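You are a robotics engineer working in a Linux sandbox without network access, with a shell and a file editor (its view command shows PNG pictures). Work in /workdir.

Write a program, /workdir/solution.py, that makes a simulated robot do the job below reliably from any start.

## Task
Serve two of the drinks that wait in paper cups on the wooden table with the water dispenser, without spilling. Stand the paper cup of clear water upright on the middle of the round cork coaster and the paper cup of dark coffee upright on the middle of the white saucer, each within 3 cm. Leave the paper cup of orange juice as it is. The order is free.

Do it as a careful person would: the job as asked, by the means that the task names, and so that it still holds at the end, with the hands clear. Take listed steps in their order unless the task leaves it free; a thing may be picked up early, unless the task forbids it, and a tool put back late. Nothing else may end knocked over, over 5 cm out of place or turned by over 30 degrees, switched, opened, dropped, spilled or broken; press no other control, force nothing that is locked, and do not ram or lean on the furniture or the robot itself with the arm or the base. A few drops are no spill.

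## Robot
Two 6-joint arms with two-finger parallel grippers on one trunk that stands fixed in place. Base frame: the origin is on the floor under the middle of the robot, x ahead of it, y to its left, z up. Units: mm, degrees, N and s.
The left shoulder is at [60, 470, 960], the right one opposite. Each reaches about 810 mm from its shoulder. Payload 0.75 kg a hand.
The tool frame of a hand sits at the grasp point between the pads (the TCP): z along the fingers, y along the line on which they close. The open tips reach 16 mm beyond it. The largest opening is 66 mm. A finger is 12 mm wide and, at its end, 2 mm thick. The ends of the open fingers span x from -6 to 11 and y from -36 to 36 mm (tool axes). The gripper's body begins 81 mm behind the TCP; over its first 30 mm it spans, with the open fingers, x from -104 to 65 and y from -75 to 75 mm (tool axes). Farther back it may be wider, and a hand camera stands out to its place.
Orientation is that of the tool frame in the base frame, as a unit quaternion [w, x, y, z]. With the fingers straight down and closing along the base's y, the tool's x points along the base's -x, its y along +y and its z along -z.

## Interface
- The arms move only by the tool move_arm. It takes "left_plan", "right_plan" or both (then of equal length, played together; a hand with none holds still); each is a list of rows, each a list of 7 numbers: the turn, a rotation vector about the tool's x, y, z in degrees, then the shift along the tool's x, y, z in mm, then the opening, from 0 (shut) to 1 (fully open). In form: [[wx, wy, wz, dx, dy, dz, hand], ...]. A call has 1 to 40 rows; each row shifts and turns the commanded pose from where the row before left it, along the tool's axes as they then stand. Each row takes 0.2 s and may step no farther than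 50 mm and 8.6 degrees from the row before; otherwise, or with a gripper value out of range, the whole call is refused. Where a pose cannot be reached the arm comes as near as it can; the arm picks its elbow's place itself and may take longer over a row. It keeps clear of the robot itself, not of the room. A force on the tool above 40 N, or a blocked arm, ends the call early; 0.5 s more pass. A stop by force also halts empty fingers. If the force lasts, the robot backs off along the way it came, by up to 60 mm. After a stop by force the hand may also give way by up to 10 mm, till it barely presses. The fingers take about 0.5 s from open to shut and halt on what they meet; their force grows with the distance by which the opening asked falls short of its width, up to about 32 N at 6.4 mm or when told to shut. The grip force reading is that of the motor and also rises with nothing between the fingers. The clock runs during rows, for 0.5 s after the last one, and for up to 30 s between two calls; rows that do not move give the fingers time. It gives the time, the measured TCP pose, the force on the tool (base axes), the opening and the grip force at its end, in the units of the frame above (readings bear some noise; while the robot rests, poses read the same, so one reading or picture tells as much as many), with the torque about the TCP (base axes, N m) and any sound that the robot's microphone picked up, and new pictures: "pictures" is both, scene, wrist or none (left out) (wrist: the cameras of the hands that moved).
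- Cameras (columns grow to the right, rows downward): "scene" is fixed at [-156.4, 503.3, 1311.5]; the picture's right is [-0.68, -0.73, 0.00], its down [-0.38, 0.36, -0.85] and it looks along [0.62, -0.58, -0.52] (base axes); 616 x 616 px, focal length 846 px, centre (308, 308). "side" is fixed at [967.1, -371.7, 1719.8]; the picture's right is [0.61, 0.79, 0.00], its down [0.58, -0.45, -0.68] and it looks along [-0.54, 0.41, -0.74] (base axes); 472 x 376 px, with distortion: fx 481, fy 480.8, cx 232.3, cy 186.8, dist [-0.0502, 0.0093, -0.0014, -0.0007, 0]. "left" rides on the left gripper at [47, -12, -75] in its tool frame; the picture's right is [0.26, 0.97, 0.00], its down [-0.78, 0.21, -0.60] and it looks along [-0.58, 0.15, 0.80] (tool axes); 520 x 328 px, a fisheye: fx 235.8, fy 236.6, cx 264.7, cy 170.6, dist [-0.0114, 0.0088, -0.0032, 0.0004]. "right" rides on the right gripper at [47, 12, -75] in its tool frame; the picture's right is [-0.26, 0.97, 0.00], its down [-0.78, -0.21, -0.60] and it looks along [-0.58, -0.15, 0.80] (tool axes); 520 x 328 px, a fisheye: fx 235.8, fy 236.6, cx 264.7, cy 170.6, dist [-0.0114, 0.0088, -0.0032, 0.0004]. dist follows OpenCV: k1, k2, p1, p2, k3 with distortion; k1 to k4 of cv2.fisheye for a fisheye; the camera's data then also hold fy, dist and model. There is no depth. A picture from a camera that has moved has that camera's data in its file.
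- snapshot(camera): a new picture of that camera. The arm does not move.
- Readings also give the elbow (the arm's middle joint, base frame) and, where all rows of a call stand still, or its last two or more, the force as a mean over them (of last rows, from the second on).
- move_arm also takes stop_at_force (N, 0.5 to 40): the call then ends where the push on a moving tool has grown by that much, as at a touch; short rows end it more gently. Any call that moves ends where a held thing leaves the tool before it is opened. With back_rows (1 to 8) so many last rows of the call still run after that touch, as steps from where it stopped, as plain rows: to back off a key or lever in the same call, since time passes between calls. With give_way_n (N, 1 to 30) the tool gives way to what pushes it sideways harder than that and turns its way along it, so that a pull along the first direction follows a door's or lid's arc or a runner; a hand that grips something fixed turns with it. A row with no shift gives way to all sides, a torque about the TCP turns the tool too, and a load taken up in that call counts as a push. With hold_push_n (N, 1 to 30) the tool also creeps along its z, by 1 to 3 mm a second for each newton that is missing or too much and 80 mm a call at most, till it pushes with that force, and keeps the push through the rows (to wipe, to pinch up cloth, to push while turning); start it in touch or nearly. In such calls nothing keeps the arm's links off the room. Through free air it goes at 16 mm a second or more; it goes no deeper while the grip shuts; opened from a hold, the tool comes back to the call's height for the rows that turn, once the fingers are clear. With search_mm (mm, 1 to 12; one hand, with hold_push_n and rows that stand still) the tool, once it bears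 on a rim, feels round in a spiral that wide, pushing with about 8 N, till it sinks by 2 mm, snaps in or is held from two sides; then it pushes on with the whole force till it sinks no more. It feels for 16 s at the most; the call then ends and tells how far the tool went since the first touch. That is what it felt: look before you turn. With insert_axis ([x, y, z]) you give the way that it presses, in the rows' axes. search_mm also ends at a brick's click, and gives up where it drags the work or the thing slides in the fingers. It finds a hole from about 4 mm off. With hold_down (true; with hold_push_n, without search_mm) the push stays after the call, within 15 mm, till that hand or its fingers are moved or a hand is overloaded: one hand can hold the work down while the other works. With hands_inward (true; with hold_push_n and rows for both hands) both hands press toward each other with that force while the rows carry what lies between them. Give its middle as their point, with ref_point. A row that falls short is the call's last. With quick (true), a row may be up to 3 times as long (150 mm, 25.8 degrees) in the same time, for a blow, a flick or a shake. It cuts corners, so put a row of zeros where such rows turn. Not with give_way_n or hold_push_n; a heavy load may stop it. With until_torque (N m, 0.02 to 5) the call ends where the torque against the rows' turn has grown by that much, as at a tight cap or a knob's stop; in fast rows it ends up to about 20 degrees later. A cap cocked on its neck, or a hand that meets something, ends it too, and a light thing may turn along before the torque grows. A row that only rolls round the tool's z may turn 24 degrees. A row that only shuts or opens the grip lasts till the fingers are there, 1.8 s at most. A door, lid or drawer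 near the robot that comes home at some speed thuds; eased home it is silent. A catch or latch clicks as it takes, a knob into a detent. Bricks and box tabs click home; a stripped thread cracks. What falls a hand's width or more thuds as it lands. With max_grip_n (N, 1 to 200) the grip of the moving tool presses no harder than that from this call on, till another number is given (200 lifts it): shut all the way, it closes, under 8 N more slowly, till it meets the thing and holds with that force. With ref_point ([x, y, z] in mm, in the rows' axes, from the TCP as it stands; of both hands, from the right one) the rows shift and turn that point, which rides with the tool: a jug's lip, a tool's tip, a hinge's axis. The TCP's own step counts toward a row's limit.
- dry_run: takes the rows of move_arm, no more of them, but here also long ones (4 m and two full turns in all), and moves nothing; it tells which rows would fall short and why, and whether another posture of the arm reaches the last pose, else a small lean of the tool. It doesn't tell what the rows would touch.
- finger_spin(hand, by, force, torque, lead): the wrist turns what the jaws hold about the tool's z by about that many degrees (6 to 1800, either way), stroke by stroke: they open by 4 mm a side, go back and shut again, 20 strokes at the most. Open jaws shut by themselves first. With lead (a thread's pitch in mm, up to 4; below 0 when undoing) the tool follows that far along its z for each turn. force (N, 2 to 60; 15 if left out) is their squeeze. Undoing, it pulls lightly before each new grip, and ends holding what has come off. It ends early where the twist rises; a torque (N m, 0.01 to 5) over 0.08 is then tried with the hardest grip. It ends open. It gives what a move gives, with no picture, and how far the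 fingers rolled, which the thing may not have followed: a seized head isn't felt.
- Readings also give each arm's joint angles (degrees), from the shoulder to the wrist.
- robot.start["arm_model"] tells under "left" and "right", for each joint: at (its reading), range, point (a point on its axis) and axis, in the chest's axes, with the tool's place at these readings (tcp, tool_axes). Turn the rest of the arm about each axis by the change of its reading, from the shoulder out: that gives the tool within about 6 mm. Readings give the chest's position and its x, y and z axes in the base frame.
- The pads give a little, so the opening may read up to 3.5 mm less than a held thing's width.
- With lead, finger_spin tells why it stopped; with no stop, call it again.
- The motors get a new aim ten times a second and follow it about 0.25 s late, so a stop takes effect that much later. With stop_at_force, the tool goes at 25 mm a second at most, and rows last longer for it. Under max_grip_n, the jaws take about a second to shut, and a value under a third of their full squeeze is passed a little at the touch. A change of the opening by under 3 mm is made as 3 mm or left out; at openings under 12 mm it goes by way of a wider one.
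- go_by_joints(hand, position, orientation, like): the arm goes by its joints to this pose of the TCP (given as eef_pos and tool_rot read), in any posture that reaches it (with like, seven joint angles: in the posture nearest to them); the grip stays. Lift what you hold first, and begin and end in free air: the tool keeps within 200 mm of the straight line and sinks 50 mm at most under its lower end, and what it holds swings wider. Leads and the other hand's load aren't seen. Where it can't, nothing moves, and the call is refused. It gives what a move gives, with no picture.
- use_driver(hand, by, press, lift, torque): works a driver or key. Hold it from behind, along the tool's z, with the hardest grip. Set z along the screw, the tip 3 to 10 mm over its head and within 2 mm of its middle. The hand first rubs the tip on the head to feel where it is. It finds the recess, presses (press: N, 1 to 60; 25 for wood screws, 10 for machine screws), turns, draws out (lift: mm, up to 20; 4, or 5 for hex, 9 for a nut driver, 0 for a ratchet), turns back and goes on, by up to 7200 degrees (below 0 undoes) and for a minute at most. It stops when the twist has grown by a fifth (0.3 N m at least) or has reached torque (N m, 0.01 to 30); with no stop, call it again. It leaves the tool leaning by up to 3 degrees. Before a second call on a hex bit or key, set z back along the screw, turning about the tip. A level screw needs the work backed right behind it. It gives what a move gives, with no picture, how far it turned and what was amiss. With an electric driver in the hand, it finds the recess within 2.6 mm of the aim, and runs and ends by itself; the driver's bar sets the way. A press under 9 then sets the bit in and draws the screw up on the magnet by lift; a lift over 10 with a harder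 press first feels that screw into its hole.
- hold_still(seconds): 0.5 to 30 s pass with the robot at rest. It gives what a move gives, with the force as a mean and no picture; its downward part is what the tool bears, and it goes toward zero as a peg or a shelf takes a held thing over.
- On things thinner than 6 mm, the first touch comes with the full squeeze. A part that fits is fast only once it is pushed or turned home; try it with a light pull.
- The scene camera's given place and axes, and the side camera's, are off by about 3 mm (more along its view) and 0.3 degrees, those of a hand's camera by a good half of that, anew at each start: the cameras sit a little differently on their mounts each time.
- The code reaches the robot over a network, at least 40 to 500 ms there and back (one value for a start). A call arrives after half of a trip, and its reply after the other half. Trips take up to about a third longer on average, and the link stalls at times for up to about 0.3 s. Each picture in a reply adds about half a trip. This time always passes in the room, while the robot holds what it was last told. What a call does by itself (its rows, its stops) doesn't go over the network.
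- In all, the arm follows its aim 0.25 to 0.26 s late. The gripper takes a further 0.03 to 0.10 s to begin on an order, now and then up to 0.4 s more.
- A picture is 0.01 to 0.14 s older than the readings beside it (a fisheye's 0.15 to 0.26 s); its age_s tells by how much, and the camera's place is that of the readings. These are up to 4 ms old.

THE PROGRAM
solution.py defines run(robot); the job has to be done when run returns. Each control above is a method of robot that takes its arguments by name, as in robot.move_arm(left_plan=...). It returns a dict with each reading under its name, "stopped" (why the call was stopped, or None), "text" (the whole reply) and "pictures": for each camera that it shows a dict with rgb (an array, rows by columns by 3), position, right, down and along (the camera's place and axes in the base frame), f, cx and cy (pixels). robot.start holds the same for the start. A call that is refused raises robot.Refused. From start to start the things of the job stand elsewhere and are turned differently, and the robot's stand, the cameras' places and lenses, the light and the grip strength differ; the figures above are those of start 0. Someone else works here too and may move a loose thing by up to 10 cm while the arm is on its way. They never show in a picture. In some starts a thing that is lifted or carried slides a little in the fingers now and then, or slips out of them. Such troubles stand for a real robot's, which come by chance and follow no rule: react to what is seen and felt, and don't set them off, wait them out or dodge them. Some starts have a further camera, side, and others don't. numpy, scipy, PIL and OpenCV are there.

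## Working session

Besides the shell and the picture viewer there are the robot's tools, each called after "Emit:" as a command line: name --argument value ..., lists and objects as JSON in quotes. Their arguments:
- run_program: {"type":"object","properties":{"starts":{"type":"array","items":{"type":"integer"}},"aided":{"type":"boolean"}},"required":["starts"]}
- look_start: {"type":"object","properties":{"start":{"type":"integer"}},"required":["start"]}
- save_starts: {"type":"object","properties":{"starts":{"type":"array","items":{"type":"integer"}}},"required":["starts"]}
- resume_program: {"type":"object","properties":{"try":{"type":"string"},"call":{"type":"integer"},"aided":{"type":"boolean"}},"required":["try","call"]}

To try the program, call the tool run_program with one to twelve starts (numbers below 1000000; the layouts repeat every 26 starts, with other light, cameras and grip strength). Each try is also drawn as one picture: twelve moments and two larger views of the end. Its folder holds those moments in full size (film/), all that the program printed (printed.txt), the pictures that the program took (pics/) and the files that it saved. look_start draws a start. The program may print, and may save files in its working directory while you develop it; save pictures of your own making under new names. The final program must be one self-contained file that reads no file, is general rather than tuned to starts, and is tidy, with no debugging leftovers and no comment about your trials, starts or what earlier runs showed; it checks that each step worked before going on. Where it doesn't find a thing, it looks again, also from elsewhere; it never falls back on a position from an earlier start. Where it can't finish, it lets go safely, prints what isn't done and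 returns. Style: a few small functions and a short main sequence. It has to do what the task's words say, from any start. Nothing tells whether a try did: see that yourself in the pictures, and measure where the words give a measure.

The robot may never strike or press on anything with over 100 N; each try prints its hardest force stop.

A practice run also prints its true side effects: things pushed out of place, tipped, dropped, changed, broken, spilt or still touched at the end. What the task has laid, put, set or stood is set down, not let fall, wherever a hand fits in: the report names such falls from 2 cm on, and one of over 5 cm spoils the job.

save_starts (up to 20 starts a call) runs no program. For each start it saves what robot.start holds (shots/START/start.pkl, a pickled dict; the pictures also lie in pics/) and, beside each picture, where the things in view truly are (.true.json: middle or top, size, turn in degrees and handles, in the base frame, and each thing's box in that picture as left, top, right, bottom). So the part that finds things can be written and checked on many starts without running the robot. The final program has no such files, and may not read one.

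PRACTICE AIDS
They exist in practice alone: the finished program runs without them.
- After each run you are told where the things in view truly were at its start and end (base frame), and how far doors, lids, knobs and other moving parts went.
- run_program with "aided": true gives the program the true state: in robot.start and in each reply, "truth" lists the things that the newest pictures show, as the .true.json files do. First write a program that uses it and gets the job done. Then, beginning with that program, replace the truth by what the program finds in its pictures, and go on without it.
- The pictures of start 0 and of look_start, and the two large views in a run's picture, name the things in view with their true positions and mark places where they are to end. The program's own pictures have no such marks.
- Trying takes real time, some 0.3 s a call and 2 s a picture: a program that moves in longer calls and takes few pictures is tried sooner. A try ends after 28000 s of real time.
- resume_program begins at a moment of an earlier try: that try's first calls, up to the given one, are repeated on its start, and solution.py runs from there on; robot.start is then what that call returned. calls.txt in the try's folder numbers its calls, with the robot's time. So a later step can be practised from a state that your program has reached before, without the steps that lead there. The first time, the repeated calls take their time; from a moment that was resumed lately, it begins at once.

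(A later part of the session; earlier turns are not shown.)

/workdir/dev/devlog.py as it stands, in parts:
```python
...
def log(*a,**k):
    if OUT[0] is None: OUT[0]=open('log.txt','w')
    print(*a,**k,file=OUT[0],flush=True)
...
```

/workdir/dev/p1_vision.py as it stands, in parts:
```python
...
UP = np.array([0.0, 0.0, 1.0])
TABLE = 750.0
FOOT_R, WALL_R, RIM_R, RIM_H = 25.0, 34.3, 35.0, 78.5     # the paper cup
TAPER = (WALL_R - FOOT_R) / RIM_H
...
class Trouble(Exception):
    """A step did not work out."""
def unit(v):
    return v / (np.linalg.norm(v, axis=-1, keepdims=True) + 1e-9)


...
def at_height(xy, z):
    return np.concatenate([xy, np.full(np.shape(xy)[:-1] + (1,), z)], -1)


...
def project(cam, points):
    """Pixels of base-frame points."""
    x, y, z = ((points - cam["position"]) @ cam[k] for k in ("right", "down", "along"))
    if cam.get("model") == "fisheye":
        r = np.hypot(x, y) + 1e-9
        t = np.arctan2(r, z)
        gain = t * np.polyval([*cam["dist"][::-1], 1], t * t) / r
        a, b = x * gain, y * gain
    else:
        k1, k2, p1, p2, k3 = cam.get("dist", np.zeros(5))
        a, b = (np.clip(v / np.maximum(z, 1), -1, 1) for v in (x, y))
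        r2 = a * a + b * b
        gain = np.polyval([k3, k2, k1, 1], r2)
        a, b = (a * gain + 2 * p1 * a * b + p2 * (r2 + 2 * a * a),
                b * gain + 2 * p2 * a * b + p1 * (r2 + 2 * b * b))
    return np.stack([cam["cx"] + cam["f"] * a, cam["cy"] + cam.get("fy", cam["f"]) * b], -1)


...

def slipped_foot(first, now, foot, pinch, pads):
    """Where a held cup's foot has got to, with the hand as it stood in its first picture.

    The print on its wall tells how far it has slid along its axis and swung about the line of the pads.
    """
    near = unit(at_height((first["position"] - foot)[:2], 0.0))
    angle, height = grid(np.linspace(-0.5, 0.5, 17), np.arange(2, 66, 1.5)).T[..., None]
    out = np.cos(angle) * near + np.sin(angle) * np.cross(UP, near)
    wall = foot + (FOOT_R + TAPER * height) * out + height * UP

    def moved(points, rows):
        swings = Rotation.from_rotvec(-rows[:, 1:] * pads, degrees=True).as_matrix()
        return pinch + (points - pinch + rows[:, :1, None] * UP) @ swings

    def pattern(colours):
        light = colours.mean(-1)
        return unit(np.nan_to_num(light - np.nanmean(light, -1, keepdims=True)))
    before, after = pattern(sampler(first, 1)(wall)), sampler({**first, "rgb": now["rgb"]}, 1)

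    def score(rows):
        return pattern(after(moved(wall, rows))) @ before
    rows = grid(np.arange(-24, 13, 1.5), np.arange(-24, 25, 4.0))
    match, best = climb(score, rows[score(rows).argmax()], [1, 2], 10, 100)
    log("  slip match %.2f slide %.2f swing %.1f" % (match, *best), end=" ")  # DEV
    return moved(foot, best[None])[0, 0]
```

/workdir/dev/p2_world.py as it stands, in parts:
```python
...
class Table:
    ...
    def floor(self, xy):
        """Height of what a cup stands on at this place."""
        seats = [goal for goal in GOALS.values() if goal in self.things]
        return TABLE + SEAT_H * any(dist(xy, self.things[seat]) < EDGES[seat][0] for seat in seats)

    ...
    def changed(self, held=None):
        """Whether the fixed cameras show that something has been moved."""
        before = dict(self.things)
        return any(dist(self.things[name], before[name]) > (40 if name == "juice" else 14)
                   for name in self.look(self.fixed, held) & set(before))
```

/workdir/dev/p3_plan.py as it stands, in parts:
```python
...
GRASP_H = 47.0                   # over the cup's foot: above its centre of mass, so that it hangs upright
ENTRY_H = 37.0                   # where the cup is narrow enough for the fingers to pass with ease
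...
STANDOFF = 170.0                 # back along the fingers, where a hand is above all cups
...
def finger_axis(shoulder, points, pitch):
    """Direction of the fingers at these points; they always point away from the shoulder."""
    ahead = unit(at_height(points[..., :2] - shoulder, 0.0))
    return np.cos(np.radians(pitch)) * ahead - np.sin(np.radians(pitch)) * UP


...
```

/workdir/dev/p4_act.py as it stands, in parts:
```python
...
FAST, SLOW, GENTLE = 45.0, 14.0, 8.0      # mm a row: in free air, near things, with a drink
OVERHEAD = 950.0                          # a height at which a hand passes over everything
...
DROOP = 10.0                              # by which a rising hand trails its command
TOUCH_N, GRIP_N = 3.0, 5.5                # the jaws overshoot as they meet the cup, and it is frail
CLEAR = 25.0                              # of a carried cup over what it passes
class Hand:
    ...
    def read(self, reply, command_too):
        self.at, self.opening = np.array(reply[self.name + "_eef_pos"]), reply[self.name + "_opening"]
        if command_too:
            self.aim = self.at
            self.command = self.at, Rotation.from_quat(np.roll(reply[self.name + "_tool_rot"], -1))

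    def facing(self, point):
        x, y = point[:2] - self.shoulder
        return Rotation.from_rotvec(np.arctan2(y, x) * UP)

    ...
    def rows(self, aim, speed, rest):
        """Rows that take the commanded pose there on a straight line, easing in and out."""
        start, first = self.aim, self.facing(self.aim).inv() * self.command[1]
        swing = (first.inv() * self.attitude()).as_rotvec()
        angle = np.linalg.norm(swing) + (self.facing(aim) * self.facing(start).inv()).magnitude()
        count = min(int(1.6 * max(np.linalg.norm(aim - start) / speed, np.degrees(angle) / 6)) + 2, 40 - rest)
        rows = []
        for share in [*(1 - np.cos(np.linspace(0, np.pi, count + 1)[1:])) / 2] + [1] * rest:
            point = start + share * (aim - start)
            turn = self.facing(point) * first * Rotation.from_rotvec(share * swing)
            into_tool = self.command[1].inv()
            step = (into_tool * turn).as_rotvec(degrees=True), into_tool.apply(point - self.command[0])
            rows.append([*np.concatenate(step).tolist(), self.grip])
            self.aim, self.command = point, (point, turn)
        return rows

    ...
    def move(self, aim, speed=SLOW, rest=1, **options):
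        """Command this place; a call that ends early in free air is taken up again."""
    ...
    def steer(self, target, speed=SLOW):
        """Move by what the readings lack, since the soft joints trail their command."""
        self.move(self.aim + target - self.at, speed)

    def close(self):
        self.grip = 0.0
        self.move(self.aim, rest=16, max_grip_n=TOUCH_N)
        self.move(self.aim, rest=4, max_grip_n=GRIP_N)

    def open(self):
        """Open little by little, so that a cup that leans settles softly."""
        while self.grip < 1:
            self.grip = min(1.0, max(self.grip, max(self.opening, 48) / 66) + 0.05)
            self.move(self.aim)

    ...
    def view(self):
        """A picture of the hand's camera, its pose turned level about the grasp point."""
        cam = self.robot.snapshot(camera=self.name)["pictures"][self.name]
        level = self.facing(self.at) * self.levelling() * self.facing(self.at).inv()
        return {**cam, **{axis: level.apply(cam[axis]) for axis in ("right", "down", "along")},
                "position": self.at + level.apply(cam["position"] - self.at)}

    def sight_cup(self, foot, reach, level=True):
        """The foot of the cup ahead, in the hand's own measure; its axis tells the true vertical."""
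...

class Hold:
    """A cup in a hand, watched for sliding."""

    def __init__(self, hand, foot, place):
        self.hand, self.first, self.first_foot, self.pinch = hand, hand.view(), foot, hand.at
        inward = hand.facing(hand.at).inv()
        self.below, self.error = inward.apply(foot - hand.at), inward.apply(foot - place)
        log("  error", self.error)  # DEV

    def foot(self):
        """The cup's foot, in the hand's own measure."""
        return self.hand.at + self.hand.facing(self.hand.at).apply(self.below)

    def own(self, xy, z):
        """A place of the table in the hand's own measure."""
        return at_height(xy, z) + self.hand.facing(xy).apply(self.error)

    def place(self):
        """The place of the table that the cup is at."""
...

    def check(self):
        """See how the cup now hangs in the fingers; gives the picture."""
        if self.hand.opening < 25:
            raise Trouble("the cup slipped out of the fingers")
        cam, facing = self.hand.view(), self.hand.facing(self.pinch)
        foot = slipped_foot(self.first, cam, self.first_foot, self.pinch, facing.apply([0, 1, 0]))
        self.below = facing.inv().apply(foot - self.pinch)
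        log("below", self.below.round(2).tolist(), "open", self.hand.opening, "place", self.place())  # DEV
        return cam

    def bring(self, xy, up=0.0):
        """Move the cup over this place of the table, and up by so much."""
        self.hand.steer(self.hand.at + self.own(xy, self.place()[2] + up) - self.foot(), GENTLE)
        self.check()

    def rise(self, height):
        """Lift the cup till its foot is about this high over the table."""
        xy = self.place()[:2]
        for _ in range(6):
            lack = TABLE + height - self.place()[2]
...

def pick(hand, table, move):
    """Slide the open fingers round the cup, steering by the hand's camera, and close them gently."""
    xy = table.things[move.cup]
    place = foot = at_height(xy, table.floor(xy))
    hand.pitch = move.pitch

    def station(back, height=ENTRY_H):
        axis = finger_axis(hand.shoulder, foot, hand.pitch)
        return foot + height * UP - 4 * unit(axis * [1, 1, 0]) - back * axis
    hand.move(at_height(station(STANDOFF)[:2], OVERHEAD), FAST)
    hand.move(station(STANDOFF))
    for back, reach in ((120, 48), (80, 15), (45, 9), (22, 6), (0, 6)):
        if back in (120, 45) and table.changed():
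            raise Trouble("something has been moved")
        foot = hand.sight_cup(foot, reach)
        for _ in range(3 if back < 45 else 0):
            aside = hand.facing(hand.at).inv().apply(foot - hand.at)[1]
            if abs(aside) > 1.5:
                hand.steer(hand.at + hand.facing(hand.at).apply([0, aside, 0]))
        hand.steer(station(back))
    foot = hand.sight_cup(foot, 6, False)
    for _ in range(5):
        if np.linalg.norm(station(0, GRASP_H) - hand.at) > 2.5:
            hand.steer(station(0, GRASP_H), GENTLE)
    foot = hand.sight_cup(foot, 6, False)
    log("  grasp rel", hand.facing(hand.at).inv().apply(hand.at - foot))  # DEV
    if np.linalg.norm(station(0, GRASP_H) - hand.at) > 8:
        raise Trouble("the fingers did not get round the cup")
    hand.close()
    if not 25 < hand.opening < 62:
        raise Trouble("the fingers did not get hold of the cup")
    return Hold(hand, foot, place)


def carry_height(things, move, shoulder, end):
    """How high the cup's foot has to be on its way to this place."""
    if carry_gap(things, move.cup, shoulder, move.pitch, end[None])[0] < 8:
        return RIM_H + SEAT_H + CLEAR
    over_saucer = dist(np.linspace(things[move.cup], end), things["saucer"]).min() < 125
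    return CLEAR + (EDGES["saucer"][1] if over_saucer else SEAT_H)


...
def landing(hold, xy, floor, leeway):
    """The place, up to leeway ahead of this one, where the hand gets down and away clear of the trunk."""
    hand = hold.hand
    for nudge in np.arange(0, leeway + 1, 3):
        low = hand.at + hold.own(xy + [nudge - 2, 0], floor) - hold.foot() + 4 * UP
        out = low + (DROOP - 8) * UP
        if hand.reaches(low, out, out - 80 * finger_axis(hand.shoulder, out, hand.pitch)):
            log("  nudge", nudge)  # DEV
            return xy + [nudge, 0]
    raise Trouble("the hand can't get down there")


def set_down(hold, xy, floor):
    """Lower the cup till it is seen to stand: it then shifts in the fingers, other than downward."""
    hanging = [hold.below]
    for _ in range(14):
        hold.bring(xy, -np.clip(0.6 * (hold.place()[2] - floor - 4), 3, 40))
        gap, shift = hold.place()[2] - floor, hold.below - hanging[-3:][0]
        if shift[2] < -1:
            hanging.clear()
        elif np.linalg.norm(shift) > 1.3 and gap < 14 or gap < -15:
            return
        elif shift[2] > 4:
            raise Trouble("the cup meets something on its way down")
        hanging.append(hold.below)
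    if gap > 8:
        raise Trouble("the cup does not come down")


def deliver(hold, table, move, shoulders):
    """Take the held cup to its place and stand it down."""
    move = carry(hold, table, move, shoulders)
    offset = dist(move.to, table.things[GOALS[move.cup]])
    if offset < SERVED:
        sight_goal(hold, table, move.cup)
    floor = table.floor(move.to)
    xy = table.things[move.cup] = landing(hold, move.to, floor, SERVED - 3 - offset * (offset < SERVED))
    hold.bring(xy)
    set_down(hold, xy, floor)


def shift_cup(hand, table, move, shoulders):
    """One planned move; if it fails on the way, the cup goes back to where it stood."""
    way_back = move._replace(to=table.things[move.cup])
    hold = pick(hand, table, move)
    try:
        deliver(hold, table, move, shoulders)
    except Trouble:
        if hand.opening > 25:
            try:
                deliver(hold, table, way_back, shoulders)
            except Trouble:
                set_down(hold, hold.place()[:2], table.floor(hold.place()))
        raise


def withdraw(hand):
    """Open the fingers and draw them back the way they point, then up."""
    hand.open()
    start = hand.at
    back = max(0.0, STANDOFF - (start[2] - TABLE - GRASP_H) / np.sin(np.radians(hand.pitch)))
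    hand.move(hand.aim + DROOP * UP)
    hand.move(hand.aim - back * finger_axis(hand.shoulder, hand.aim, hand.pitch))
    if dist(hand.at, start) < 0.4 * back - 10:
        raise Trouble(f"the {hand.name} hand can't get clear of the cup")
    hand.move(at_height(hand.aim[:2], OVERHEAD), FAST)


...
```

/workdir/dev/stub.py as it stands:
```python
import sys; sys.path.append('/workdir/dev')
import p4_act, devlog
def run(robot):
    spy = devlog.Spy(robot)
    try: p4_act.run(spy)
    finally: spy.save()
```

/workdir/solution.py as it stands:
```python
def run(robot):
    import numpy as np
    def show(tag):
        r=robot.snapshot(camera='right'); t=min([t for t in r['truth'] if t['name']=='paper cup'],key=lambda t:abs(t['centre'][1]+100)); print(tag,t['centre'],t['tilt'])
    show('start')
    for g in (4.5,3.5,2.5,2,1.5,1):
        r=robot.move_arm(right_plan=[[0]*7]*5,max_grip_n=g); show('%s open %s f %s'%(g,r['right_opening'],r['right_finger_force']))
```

```bash
cd /workdir/dev && python - <<'E'
v=open('p1_vision.py').read()
v=v.replace('''def slipped_foot(first, now, foot, pinch, pads):
    """Where a held cup's foot has got to, with the hand as it stood in its first picture.
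''','''def slipped(first, now, foot, pinch, pads):
    """Where a held cup's foot and mouth have got to, with the hand as it stood in its first picture.
''').replace("return moved(foot, best[None])[0, 0]","return moved(np.array([foot, foot + RIM_H * UP]), best[None])[0]")
open('p1_vision.py','w').write(v)
p=open('p4_act.py').read()
p=p.replace("np.degrees(angle) / 6)) + 2","7.5 * np.degrees(angle) / speed)) + 2").replace("count = min(int(1.6 * max(np.linalg.norm(aim - start) / speed, 7.5 * np.degrees(angle) / speed)) + 2, 40 - rest)","count = min(int(1.6 * max(np.linalg.norm(aim - start), 430 * angle) / speed) + 2, 40 - rest)")
old=p[p.index("    def close(self)"):p.index("    def open(self)")]
p=p.replace(old,'''    def station(self, foot, height, back=0.0):
        """The grasp point for the cup on this foot, drawn back so far along the fingers."""
        axis = finger_axis(self.shoulder, foot, self.pitch)
        return foot + height * UP - SHALLOW * unit(axis * [1, 1, 0]) - back * axis

    def settle(self, foot, height):
        """Steer the open fingers to this height on the cup between them; gives its foot as seen there."""
        for _ in range(2):
            for _ in range(4):
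                if np.linalg.norm(self.station(foot, height) - self.at) > 2:
                    self.steer(self.station(foot, height), GENTLE)
            foot = self.sight_cup(foot, 6, False)
        log("  grasp rel", self.facing(self.at).inv().apply(self.at - foot))  # DEV
        return foot

'''+old)
p=p.replace('''TOUCH_N, GRIP_N''','''SHALLOW = 4.5                             # short of the cup's axis, where it hangs straightest
TOUCH_N, GRIP_N''')
old=p[p.index("class Hold"):p.index("    def foot(self")]
p=p.replace(old,'''class Hold:
    """A cup in a hand, watched for sliding and swinging."""

    def __init__(self, hand, foot, place):
        self.hand, self.pitch, self.first, self.pinch = hand, hand.pitch, hand.view(), hand.at
        self.first_foot, self.hang, self.lean = foot, foot, 0.0
        inward = hand.facing(hand.at).inv()
        self.below, self.error = inward.apply(foot - hand.at), inward.apply(foot - place)
        log("  error", self.error)  # DEV

''')
old=p[p.index("    def check(self"):p.index("    def bring(self")]
p=p.replace(old,'''    def check(self):
        """See how the cup now hangs in the fingers; gives the picture."""
        if self.hand.opening < 25:
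            raise Trouble("the cup slipped out of the fingers")
        cam, pads = self.hand.view(), self.hand.facing(self.pinch).apply([0, 1, 0])
        ends = slipped(self.first, cam, self.first_foot, self.pinch, pads)
        then, now = (np.array([view[axis] for axis in AXES]) for view in (self.first, cam))
        self.below, mouth = self.hand.facing(self.hand.at).inv().apply((ends - self.pinch) @ then.T @ now)
        self.hang, self.lean = ends[0], np.degrees(np.arcsin((mouth - self.below)[0] / RIM_H))
        log("below", self.below, "lean", np.degrees((mouth - self.below)[:2] / RIM_H), "open", self.hand.opening, "place", self.place())  # DEV
        return cam

    def level(self):
        """Slope the fingers so that a cup that has swung comes upright again with the next move."""
        if abs(self.lean) > 3:
            self.hand.pitch = np.clip(self.hand.pitch - self.lean, self.pitch - 4, self.pitch + 14)
            log("  level", self.hand.pitch)  # DEV

''')
p=p.replace('''for axis in ("right", "down", "along")},''','''for axis in AXES},''')
old=p[p.index("def pick(hand"):p.index("def carry_height")]
p=p.replace(old,'''def pick(hand, table, move):
    """Slide the open fingers round the cup, steering by the hand's camera, and close them gently."""
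    xy = table.things[move.cup]
    place = foot = at_height(xy, table.floor(xy))
    hand.pitch = move.pitch
    hand.move(at_height(hand.station(foot, ENTRY_H, STANDOFF)[:2], OVERHEAD), FAST)
    hand.move(hand.station(foot, ENTRY_H, STANDOFF))
    for back, reach in ((120, 48), (80, 15), (45, 9), (22, 6), (0, 6)):
        if back in (120, 45) and table.changed():
            raise Trouble("something has been moved")
        foot = hand.sight_cup(foot, reach)
        for _ in range(3 if back < 45 else 0):
            aside = hand.facing(hand.at).inv().apply(foot - hand.at)[1]
            if abs(aside) > 1.5:
                hand.steer(hand.at + hand.facing(hand.at).apply([0, aside, 0]))
        hand.steer(hand.station(foot, ENTRY_H, back))
    foot = hand.settle(hand.sight_cup(foot, 6, False), GRASP_H)
    if np.linalg.norm(hand.station(foot, GRASP_H) - hand.at) > 8:
        raise Trouble("the fingers did not get round the cup")
    hand.close()
    if not 25 < hand.opening < 62:
        raise Trouble("the fingers did not get hold of the cup")
    return Hold(hand, foot, place)


''')
p=p.replace('''        low = hand.at + hold.own(xy + [nudge - 2, 0], floor) - hold.foot() + 4 * UP
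''','''        low = hand.station(hold.own(xy + [nudge - 2, 0], floor), GRASP_H + 2)
''')
old=p[p.index("def set_down"):p.index("def deliver")]
p=p.replace(old,'''def set_down(hold, xy, floor):
    """Lower the cup till it is seen to stand: it then shifts in the fingers, other than downward."""
    hanging, gap = [hold.hang], hold.place()[2] - floor
    for _ in range(16):
        if gap > 14:
            hold.level()
            del hanging[:-1]
        hold.bring(xy, -np.clip(0.6 * (gap - 4), 3, 40))
        gap, shift = hold.place()[2] - floor, hold.hang - hanging[-2:][0]
        if shift[2] < -1:
            hanging.clear()
        elif np.linalg.norm(shift) > 1.3 and gap < 5 or shift[2] > 1.5 and gap < 16 or gap < -15:
            return
        elif shift[2] > 4:
            raise Trouble("the cup meets something on its way down")
        hanging.append(hold.hang)
    if gap > 8:
        raise Trouble("the cup does not come down")


def let_go(hold):
    """Open the fingers and bring them down to where the cup is narrow enough to leave."""
    hand = hold.hand
    hand.open()
    hand.pitch = hold.pitch
    hand.settle(hold.foot(), GRASP_H - 2)


''')
old=p[p.index("def shift_cup"):p.index("def withdraw")]
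p=p.replace(old,'''def shift_cup(hand, table, move, shoulders):
    """One planned move; if it fails on the way, the cup goes back to where it stood."""
    way_back = move._replace(to=table.things[move.cup])
    hold = pick(hand, table, move)
    try:
        deliver(hold, table, move, shoulders)
    except Trouble:
        if hand.opening > 25:
            try:
                deliver(hold, table, way_back, shoulders)
            except Trouble:
                set_down(hold, hold.place()[:2], table.floor(hold.place()))
            let_go(hold)
        raise
    let_go(hold)


''')
open('p4_act.py','w').write(p)
v=open('p1_vision.py').read()
v=v.replace('''for k in ("right", "down", "along"))''','for k in AXES)').replace('''TABLE = 750.0
''','''AXES = ("right", "down", "along")                         # of a camera
TABLE = 750.0
''')
open('p1_vision.py','w').write(v)
E
grep -n "count = " p4_act.py; python -c "import p4_act"; cp stub.py ../solution.py
```

```text
51:        count = min(int(1.6 * max(np.linalg.norm(aim - start), 430 * angle) / speed) + 2, 40 - rest)
```

Emit:
run_program --starts '[41,43,26,36,32]' --aided true

```text
start 41: the program ran to its end; ended at 147 s after 108 calls; force stops 0; side effects: cup tipped; spilled 119 ml or g; cup was dropped, not set down; something was spilt; paper cup was let fall 8 cm into its place; picture: runs/024_start41/film.png
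truly, at the start (base frame, mm): paper cup middle [593.0, 69.0, 790.0], turned 83.0 degrees; coaster top [488.0, -42.0, 756.0], turned 150.0 degrees; paper cup middle [481.0, 202.0, 790.0], turned 145.0 degrees; saucer top [381.0, 67.0, 756.0], turned 46.0 degrees; coaster middle [488.0, -42.0, 753.0], turned 150.0 degrees; saucer middle [381.0, 67.0, 760.0], turned 46.0 degrees; paper cup middle [619.0, 436.0, 790.0], turned -45.0 degrees; hot tap lever middle [798.0, -29.0, 913.0], turned to -0.0 degrees (shut 0.0, open 13.0)
truly, at the end (base frame, mm): paper cup middle [593.0, 69.0, 790.0], turned 83.0 degrees; coaster top [488.0, -42.0, 756.0], turned 150.0 degrees; paper cup middle [309.0, 147.0, 779.0], turned 128.0 degrees; saucer top [381.0, 67.0, 756.0], turned 45.0 degrees; paper cup middle [619.0, 436.0, 790.0], turned -45.0 degrees; saucer middle [381.0, 67.0, 760.0], turned 45.0 degrees; coaster middle [488.0, -42.0, 753.0], turned 150.0 degrees
truly, parts that move: hot tap lever turns from 0 (shut) to 13 (open) degrees: -0 at the start, -0 to -0 on the way, -0 at the end; cold tap lever turns from 0 (shut) to 13 (open) degrees: -0 at the start, -0 to -0 on the way, -0 at the end
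Not done: can't find the coffee.

start 43: the program ran to its end; ended at 353 s after 243 calls; force stops 0; side effects: none; picture: runs/024_start43/film.png
truly, at the start (base frame, mm): paper cup middle [584.0, 57.0, 790.0], turned 10.0 degrees; coaster top [543.0, -100.0, 756.0], turned 120.0 degrees; paper cup middle [503.0, 196.0, 790.0], turned -172.0 degrees; saucer top [338.0, 115.0, 756.0], turned -45.0 degrees; saucer middle [338.0, 115.0, 760.0], turned -45.0 degrees; coaster middle [543.0, -100.0, 753.0], turned 120.0 degrees; paper cup middle [593.0, 412.0, 790.0], turned -45.0 degrees
truly, at the end (base frame, mm): paper cup middle [543.0, -97.0, 796.0], turned -4.0 degrees; coaster top [543.0, -99.0, 756.0], turned 120.0 degrees; paper cup middle [338.0, 108.0, 796.0], turned 166.0 degrees; saucer top [338.0, 115.0, 756.0], turned -45.0 degrees; paper cup middle [593.0, 412.0, 790.0], turned -45.0 degrees; saucer middle [338.0, 115.0, 760.0], turned -45.0 degrees; coaster middle [543.0, -99.0, 753.0], turned 120.0 degrees
truly, parts that move: hot tap lever turns from 0 (shut) to 13 (open) degrees: -0 at the start, -0 to -0 on the way, -0 at the end; cold tap lever turns from 0 (shut) to 13 (open) degrees: -0 at the start, -0 to -0 on the way, -0 at the end
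The coffee is on the saucer.
The water is on the coaster.

start 26: the program ran to its end; ended at 305 s after 194 calls; force stops 0; side effects: cup tipped; spilled 155 ml or g; cup was dropped, not set down; something was spilt; picture: runs/024_start26/film.png
truly, at the start (base frame, mm): paper cup middle [543.0, 78.0, 790.0], turned -113.0 degrees; coaster top [471.0, -14.0, 756.0], turned 127.0 degrees; paper cup middle [441.0, 211.0, 790.0], turned 52.0 degrees; saucer top [302.0, 151.0, 756.0], turned -45.0 degrees; paper cup middle [556.0, 448.0, 790.0], turned -45.0 degrees; coaster middle [471.0, -14.0, 753.0], turned 127.0 degrees; saucer middle [302.0, 151.0, 760.0], turned -45.0 degrees
truly, at the end (base frame, mm): paper cup middle [823.0, -1036.0, 29.0], turned 173.0 degrees; coaster top [470.0, -14.0, 756.0], turned 127.0 degrees; paper cup middle [301.0, 158.0, 796.0], turned 19.0 degrees; saucer top [302.0, 151.0, 756.0], turned -45.0 degrees; paper cup middle [556.0, 448.0, 790.0], turned -45.0 degrees; saucer middle [302.0, 151.0, 760.0], turned -45.0 degrees; coaster middle [470.0, -14.0, 753.0], turned 127.0 degrees
truly, parts that move: hot tap lever turns from 0 (shut) to 13 (open) degrees: -0 at the start, -0 to -0 on the way, -0 at the end; cold tap lever turns from 0 (shut) to 13 (open) degrees: -0 at the start, -0 to -0 on the way, -0 at the end
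Not done: can't find the water.

start 36: the program ran to its end; ended at 327 s after 253 calls; force stops 0; side effects: cup tipped; spilled 118 ml or g; cup was dropped, not set down; something was spilt; picture: runs/024_start36/film.png
truly, at the start (base frame, mm): paper cup middle [592.0, 128.0, 790.0], turned -155.0 degrees; coaster top [512.0, -7.0, 756.0], turned -23.0 degrees; paper cup middle [525.0, 255.0, 790.0], turned -177.0 degrees; saucer top [420.0, 148.0, 756.0], turned 132.0 degrees; saucer middle [420.0, 148.0, 760.0], turned 132.0 degrees; coaster middle [512.0, -7.0, 753.0], turned -23.0 degrees; paper cup middle [656.0, 419.0, 790.0], turned -45.0 degrees
truly, at the end (base frame, mm): paper cup middle [512.0, -2.0, 796.0], turned -151.0 degrees; coaster top [512.0, -7.0, 756.0], turned -23.0 degrees; saucer top [420.0, 148.0, 756.0], turned 132.0 degrees; paper cup middle [656.0, 419.0, 790.0], turned -45.0 degrees; saucer middle [420.0, 148.0, 760.0], turned 132.0 degrees
truly, parts that move: hot tap lever turns from 0 (shut) to 13 (open) degrees: -0 at the start, -0 to -0 on the way, -0 at the end; cold tap lever turns from 0 (shut) to 13 (open) degrees: -0 at the start, -0 to -0 on the way, -0 at the end
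Not done: can't find the coffee.

start 32: the program ran to its end; ended at 240 s after 197 calls; force stops 0; side effects: cup tipped; spilled 119 ml or g; cup was dropped, not set down; something was spilt; picture: runs/024_start32/film.png
truly, at the start (base frame, mm): paper cup middle [475.0, 75.0, 790.0], turned -3.0 degrees; coaster top [376.0, 4.0, 756.0], turned 51.0 degrees; paper cup middle [398.0, 183.0, 790.0], turned 86.0 degrees; saucer top [267.0, 115.0, 756.0], turned -45.0 degrees; coaster middle [376.0, 4.0, 753.0], turned 51.0 degrees; saucer middle [267.0, 115.0, 760.0], turned -45.0 degrees; paper cup middle [521.0, 412.0, 790.0], turned -45.0 degrees; hot tap lever middle [763.0, -65.0, 913.0], turned to -0.0 degrees (shut 0.0, open 13.0)
truly, at the end (base frame, mm): paper cup middle [376.0, 7.0, 796.0], turned 8.0 degrees; coaster top [375.0, 4.0, 756.0], turned 51.0 degrees; paper cup middle [344.0, 749.0, 29.0], turned 69.0 degrees; saucer top [267.0, 115.0, 756.0], turned -45.0 degrees; paper cup middle [521.0, 412.0, 790.0], turned -45.0 degrees; saucer middle [267.0, 115.0, 760.0], turned -45.0 degrees
truly, parts that move: hot tap lever turns from 0 (shut) to 13 (open) degrees: -0 at the start, -0 to -0 on the way, -0 at the end; cold tap lever turns from 0 (shut) to 13 (open) degrees: -0 at the start, -0 to -0 on the way, -0 at the end
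Not done: can't find the coffee.
```

```bash
cd /workdir; cat > dev/t_rel.py <<'E'
import sys,re
for d in sys.argv[1:]:
    L=[re.sub(' +',' ',l.rstrip()) for l in open(d+'/log.txt')]
    i=next((i for i,l in enumerate(L) if re.search(r'tilt (8\d|9\d)',l) and 'cup' in l),None)
    if i is None: i=max(i for i,l in enumerate(L) if 'grasp rel' in l)+8
    j=max(k for k in range(i) if 'slip match' in L[k])
    print('==',d); print('\n'.join(l[:150] for l in L[j-2:i+1] if 'look' not in l and 'saucer [' not in l)[:4200])
E
python dev/t_rel.py runs/024_start41 runs/024_start32 runs/024_start26 runs/024_start36
```

```text
== runs/024_start41
#63 t88.6 L 4 rows d [ 5. 0.6 -0.9] at [378. 54.1 803.8] open 52.1 4.3 F [ 4.6 -6.5 6. ] j456 [ 0.7 -10.7 -0.9]
 TRUE paper cup [385.0, 54.0, 796.0] tilt 0
#64 slip match 0.82 slide -1.14 swing -6.3 below [ 1.2 0.2 -51.5] lean [-0.3 -0.1] open 52.1 place [377.5 58.2 755.9]
#65 t91.5 L 3 rows d [0. 0. 0.] at [377.5 54.1 803.3] open 55.0 2.3 F [-0.2 -1.9 1.6] j456 [ -1. -10.6 0.7]
#66 t93.3 L 3 rows d [0. 0. 0.] at [377.9 53. 804.3] open 58.0 1.4 F [ 0.1 -1.2 -0.2] j456 [ -1.4 -11.1 1.1]
#67 t95.2 L 3 rows d [0. 0. 0.] at [378.7 53.7 804.3] open 61.9 0.2 F [-0.1 2. -0.6] j456 [ 0. -11.1 0.2]
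#68 t96.5 L 3 rows d [0. 0. 0.] at [379.2 54. 804.3] open 65.1 0.0 F [-0.9 -0.3 -0.1] j456 [ 1.2 -11.2 -1.1]
#69 t97.7 L 3 rows d [0. 0. 0.] at [379.1 54. 804.2] open 65.1 0.2 F [-0.4 -0.1 -0.4] j456 [ 1.2 -11.1 -1.1]
#70 t101.4 L 15 rows d [7.1 0.2 1.6] at [375.8 57.7 795.9] open 65.1 0.0 F [ 4.8 -4. 6.5] j456 [ 0.4 -25.7 -0.3]
#71 t102.7 L 3 rows d [-2.4 0.6 0.2] at [375.6 58. 795.5] open 65.1 0.1 F [-0.2 0. 2.4] j456 [ 0.4 -25.8 -0.3]
#72 t104.0 L 3 rows d [-3. 0.6 0.3] at [374.4 58.9 793.3] open 65.1 0.1 F [-6.5 5.7 2.4] j456 [ 0.3 -25. -0.3]
#73 t105.5 L 4 rows d [-5.6 1. 0.2] at [375.6 58.8 792.6] open 65.1 0.0 F [-7.4 7.3 -0.5] j456 [ 0. -23.9 -0.2]
#74 cup fit 0.68 foot-tcp [ 7.5 -4.3 -39.5] lean [-2.2 -2. ]
#75 t107.3 L 4 rows d [-6.2 -4.3 -0.7] at [375.2 56.5 793. ] open 65.1 0.0 F [-4.1 7.4 -5.5] j456 [ 1.2 -22.7 -0.9]
#76 t109.0 L 4 rows d [-5. -2.6 -1.8] at [372.5 53.9 793. ] open 65.1 0.0 F [-2.7 3.2 -8.4] j456 [ 0.6 -22.1 -0.7]
#77 t110.5 L 4 rows d [-4.7 1.2 -2.1] at [373.8 54.3 797.7] open 65.1 0.1 F [-2.6 5.2 -9.8] j456 [ 0.6 -21. -0.5]
#78 cup fit 0.55 foot-tcp [ 6.3 0.9 -44.5] lean [ 1. -0.7]
 grasp rel [-6.3 -0.9 44.5]
#79 t112.4 L 4 rows d [-8.2 0. -5.8] at [375.1 52.9 808.4] open 65.1 0.5 F [ -0.7 1.3 -10.7] j456 [ 1. -19.4 -0.8]
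#80 t117.5 L 22 rows d [ 4.1 -0. -168.7] at [296.1 157.7 916.3] open 65.1 0.0 F [ 8.7 -8.8 -7.1] j456 [ 2.2 -12.3 -1.9]
 TRUE paper cup [303.0, 148.0, 790.0] tilt 64
#81 t118.8 L 3 rows d [-18.9 0. -13.4] at [292.6 161.2 934.2] open 65.1 0.1 F [ -1.5 1.4 -12. ] j456 [ 2.6 -6.5 -2.6]
 TRUE paper cup [309.0, 147.0, 779.0] tilt 83
== runs/024_start32
#152 t189.3 L 3 rows d [ 4.1 -0.4 0.2] at [259.7 99.5 805.7] open 50.8 5.3 F [ 1.1 -5.8 8.9] j456 [ -0.2 -21.1 -7.7]
 TRUE paper cup [279.0, 112.0, 796.0] tilt 1
#153 slip match 0.95 slide 1.74 swing -1.2 below [ 1.9 0.5 -46.8] lean [-0.8 -0.1] open 50.8 place [282.1 115.7 755.2]
#154 t190.9 L 3 rows d [0. 0. 0.] at [259.3 101.8 802.7] open 54.6 1.6 F [ 1.8 -2.3 3.9] j456 [ -0.1 -20.9 -8. ]
 TRUE paper cup [279.0, 113.0, 796.0] tilt 0
#155 t192.1 L 3 rows d [0. 0. 0.] at [259. 102.3 802. ] open 58.0 0.9 F [ 1.1 -4.3 4.3] j456 [ -0.2 -20.9 -7.9]
#156 t193.3 L 3 rows d [0. 0. 0.] at [258.5 102.7 801.5] open 61.1 0.2 F [-1.4 -2.7 2.2] j456 [ -0.4 -20.8 -7.9]
#157 t194.5 L 3 rows d [0. 0. 0.] at [259.5 104.1 800.9] open 65.1 0.1 F [ 2.4 -2.1 5.7] j456 [ 1.4 -21.1 -9.2]
#158 t195.7 L 3 rows d [0. 0. 0.] at [259.3 104.3 800.7] open 65.1 0.0 F [ 1.6 -2.4 4.5] j456 [ 1.4 -21.1 -9.2]
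#159 t197.9 L 8 rows d [ 3.1 0.1 -0.6] at [258.8 103.9 800.5] open 65.1 0.0 F [ 2.2 -3.6 6.1] j456 [ -0.3 -22.2 -7.8]
#160 t199.1 L 3 rows d [ 3.1 0.7 -0.9] at [258.7 104.3 800.2] open 65.1 0.0 F [ 1.9 -3.7 5.9] j456 [ -0.3 -22.2 -7.8]
#161 t200.3 L 3 rows d [ 2.6 0.7 -0.8] at [258.4 104.7 799.9] open 65.1 0.1 F [ 2.2 -2.1 6.2] j456 [ -0.3 -22.3 -7.8]
#162 t201.6 L 3 rows d [ 2. 0.8 -0.7] at [258.3 104.9 799.7] open 65.1 0.1 F [ 1.5 -3.1 6. ] j456 [ -0.3 -22.3 -7.8]
#163 cup fit 0.59 foot-tcp [ 6.2 -3.3 -39. ] lean [-3.2 -5. ]
#164 t203.4 L 4 rows d [-5.9 -2.5 -2.8] at [256.7 107.2 797.2] open 65.1 0.0 F [ 0.4 -0.7 -6.3] j456 [ 0.3 -21.2 -8. ]
#165 t205.0 L 5 rows d [-9.6 -1.7 -2.4] at [254.5 104.8 798.2] open 65.1 0.1 F [ -1.2 4.6 -11.8] j456 [ 0.6 -19.1 -8.5]
#166 t206.4 L 4 rows d [-7.7 1.2 -2.5] at [256.7 101.3 805.7] open 65.1 0.3 F [ -2.5 4.3 -10.7] j456 [ 0.7 -17.2 -8.5]
 TRUE paper cup [279.0, 111.0, 796.0] tilt 0
#167 cup fit 0.60 foot-tcp [ 5.8 0.2 -44.2] lean [-2.8 -5.3]
 grasp rel [-5.8 -0.2 44.2]
#168 t208.1 L 4 rows d [-7.4 1. -6.7] at [256.5 100.3 815.6] open 65.1 0.5 F [ -2.7 2.5 -10.9] j456 [ 0.2 -15.2 -8.3]
 TRUE paper cup [277.0, 110.0, 797.0] tilt 1
#169 t212.7 L 20 rows d [ -5.2 0.7 -157.4] at [209.2 186.8 940.3] open 65.4 0.5 F [ 4.8 -12.7 -5.1] j456 [-1.6 10.5 -6.3]
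 TRUE paper cup [225.0, 194.0, 896.0] tilt 3
#170 t213.9 L 3 rows d [-10.3 1.4 -9.4] at [207.3 191.1 948. ] open 65.4 0.8 F [ -1.1 -1.5 -13. ] j456 [-1. 14.3 -7. ]
 TRUE paper cup [216.0, 194.0, 903.0] tilt 4
#171 t215.7 L 0 rows d [0. 0. 0.] at [420.5 404.6 974.4] open 65.1 0.1 F [-13.1 1.6 -6. ] j456 [-0.1 63.1 0.1]
 TRUE paper cup [436.0, 502.0, 440.0] tilt 79
== runs/024_start26
#149 t235.3 L 3 rows d [2. 0.5 2.3] at [474.3 -14.7 816.4] open 54.5 3.2 F [-6.6 7.6 5.9] j456 [-0.7 7.4 -0.6]
 TRUE paper cup [471.0, -16.0, 796.0] tilt 1
#150 slip match 0.96 slide -8.97 swing -2.4 below [ 2.1 -1.8 -62. ] lean [0.1 0.2] open 54.5 place [467.7 -16.1 755.5]
#151 t238.7 L 3 rows d [0. 0. 0.] at [474.7 -14.7 816. ] open 57.1 2.3 F [ 5.9 -6.7 0.6] j456 [-1.7 7.3 0.4]
 TRUE paper cup [471.0, -16.0, 796.0] tilt 0 | coaster [470.0, -14.0, 753.0] tilt 0
#152 t241.2 L 3 rows d [0. 0. 0.] at [474.2 -15. 815.9] open 61.1 0.5 F [-2.1 0.6 -0.8] j456 [ 0. 7.3 -1.2]
#153 t242.7 L 3 rows d [0. 0. 0.] at [474.5 -14.1 815.3] open 64.4 0.1 F [-2.3 3.3 -1.3] j456 [-1.8 7.5 0.4]
 TRUE coaster [470.0, -13.0, 753.0] tilt 0
#154 t244.2 L 3 rows d [0. 0. 0.] at [474.5 -14.2 815.4] open 64.4 0.1 F [-0.3 3.1 -0.3] j456 [-1.8 7.5 0.4]
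#155 t246.7 L 8 rows d [14.2 -2. 9.6] at [470.5 -16. 798. ] open 64.4 0.0 F [ 2.9 -5.4 4.3] j456 [-2.2 0.3 0.8]
#156 t248.2 L 3 rows d [ 0.5 2.4 -1.2] at [470.5 -13. 795.3] open 64.4 0.0 F [ 4.5 -6.2 3.3] j456 [-1.7 0.2 0.2]
#157 t249.7 L 3 rows d [-3.1 0.6 -1.2] at [471. -12.3 795.2] open 64.4 0.1 F [-0.5 1.4 1.7] j456 [-1.4 0.2 -0.1]
#158 t251.2 L 3 rows d [-3.3 -0.3 -1.1] at [471. -11. 793.8] open 64.4 0.1 F [-7.6 9.7 1.7] j456 [-1.4 0.7 -0.1]
#159 cup fit 0.56 foot-tcp [ 3.9 -1.7 -37.5] lean [-2. -2.1]
#160 t253.8 L 4 rows d [-5.4 -1.6 -5.4] at [471.3 -10.4 793.5] open 64.4 0.0 F [ 1.6 -1.1 -4.3] j456 [-1.9 1.1 0.6]
#161 t255.5 L 4 rows d [-5.8 -2.2 -5.3] at [469.2 -9.9 794. ] open 64.4 0.0 F [ 8.3 -10.4 -9.4] j456 [-2.5 2.1 1.1]
#162 t257.3 L 4 rows d [-6.5 -0.9 -3.7] at [467.3 -10.4 797.6] open 64.4 0.0 F [-0.9 0.6 -9.5] j456 [ 0.5 3.2 -1.8]
#163 t258.8 L 3 rows d [-4.3 0.8 -0.7] at [467.5 -10.9 799.2] open 64.4 0.0 F [-3.5 3.2 -8.6] j456 [ 1.4 3.9 -2.7]
#164 cup fit 0.51 foot-tcp [ 6.6 3.2 -43. ] lean [-0.5 -0.4]
 grasp rel [-6.6 -3.2 43. ]
#165 t261.4 L 4 rows d [-7.6 0.2 -6.4] at [468.4 -11.9 808.2] open 64.4 0.6 F [-3.6 2.2 -8.9] j456 [ 1.4 5.1 -2.6]
 TRUE paper cup [471.0, -17.0, 796.0] tilt 0
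#166 t266.7 L 22 rows d [ 3.2 -0.1 -166.5] at [391.1 79. 928.2] open 64.7 2.0 F [ 10.1 -12.2 -7.6] j456 [ 0.3 6.2 -1.6]
 TRUE paper cup [393.0, 72.0, 889.0] tilt 2
#167 t268.2 L 3 rows d [ 0.9 -0. 0.8] at [390.6 79.5 927.7] open 64.7 1.0 F [ 10.3 -12.5 -5.7] j456 [ 0.4 6.3 -1.7]
 TRUE paper cup [392.0, 72.0, 887.0] tilt 3
#168 t270.4 L 0 rows d [0. 0. 0.] at [421.9 404.9 964.6] open 64.4 0.0 F [ -0.5 0.2 -10. ] j456 [-0.2 63. 0.1]
 TRUE paper cup [1144.0, -645.0, 780.0] tilt 83
== runs/024_start36
#210 t275.5 L 3 rows d [ 3.2 -0.6 0.9] at [422.3 147.3 806.9] open 53.6 3.7 F [-1.4 3.4 5.6] j456 [ -0.1 -20.5 -4.5]
 TRUE paper cup [422.0, 149.0, 796.0] tilt 0
#211 slip match 0.81 slide -11.83 swing -1.2 below [ 2.2 1.2 -61.5] lean [-0.9 0.1] open 53.6 place [420.2 147.7 754.3]
#212 t277.4 L 3 rows d [0. 0. 0.] at [421.8 147.2 806.2] open 57.5 3.7 F [-1.8 -0.3 4.5] j456 [ -1.1 -20.5 -3.9]
 TRUE paper cup [421.0, 148.0, 796.0] tilt 0
#213 t279.2 L 3 rows d [0. 0. 0.] at [421.5 147.3 805.5] open 61.0 0.2 F [-2.5 2.5 4.2] j456 [ -0.6 -20.7 -4.4]
#214 t280.4 L 3 rows d [0. 0. 0.] at [421.3 148. 804.6] open 64.0 0.1 F [-2.5 1.7 5. ] j456 [ -0.6 -20.4 -4.4]
#215 t281.6 L 3 rows d [0. 0. 0.] at [421.2 148. 804.5] open 64.0 0.1 F [-1.1 0.4 5.8] j456 [ -0.6 -20.4 -4.4]
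#216 t283.7 L 7 rows d [14.3 -0. 8.6] at [422.6 149. 790.7] open 64.0 0.1 F [ 4.2 -3.7 6.2] j456 [ 0.2 -28.4 -4.8]
#217 t285.1 L 3 rows d [ 3.7 -0.8 -0.5] at [420.4 151.3 787.4] open 64.0 0.1 F [ 5.5 -2.7 5.6] j456 [ 0.5 -29.2 -5. ]
#218 cup fit 0.64 foot-tcp [ 1.6 -1.7 -39.8] lean [ 0.7 -5.6]
#219 t287.0 L 4 rows d [-2.5 -1.6 -5.5] at [415.4 153.6 784. ] open 64.0 0.1 F [ 6.1 -5.2 -5.4] j456 [ 0.2 -29.3 -4.9]
#220 t288.5 L 4 rows d [-8.2 0.5 -3.3] at [413.4 154.7 783.8] open 64.0 0.0 F [ 5.1 -1.8 -13. ] j456 [ 0.2 -27.9 -4.8]
#221 t289.9 L 4 rows d [-9.7 1.2 -1.7] at [413.7 153.8 788.8] open 64.0 0.0 F [ -2.9 4.3 -10.3] j456 [ 0.2 -25.9 -4.7]
#222 t291.3 L 4 rows d [-5.2 1.3 0.7] at [415.9 151.6 793.1] open 64.0 0.1 F [ -3.2 2.1 -11.1] j456 [ -0.2 -24.9 -4.5]
#223 cup fit 0.57 foot-tcp [ 6. 1.4 -45.7] lean [ 3.8 -3. ]
 grasp rel [-6. -1.4 45.7]
#224 t293.2 L 4 rows d [-7.9 0.6 -6.1] at [416.9 150.4 803.3] open 64.0 0.1 F [ -1.4 1.3 -12.1] j456 [ -0.2 -23.2 -4.5]
#225 t298.5 L 23 rows d [ 10.6 -0.8 -176.7] at [315.3 243.9 915.2] open 64.5 1.6 F [ 12. -9.4 -10.6] j456 [-1.9 -9.9 -2.8]
 TRUE paper cup [320.0, 239.0, 886.0] tilt 3
#226 t299.7 L 3 rows d [-20.8 1.7 -16. ] at [309.8 245.9 935. ] open 64.5 1.3 F [ 1.7 -0.4 -15. ] j456 [-4.7 -2.2 0.3]
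 TRUE paper cup [316.0, 244.0, 905.0] tilt 2
#227 t301.8 L 0 rows d [0. 0. 0.] at [420.1 403.3 975.4] open 64.0 0.1 F [-14.5 1.4 -4.5] j456 [ 0.4 63.3 -0.6]
 TRUE paper cup [454.0, 389.0, 283.0] tilt 111
```

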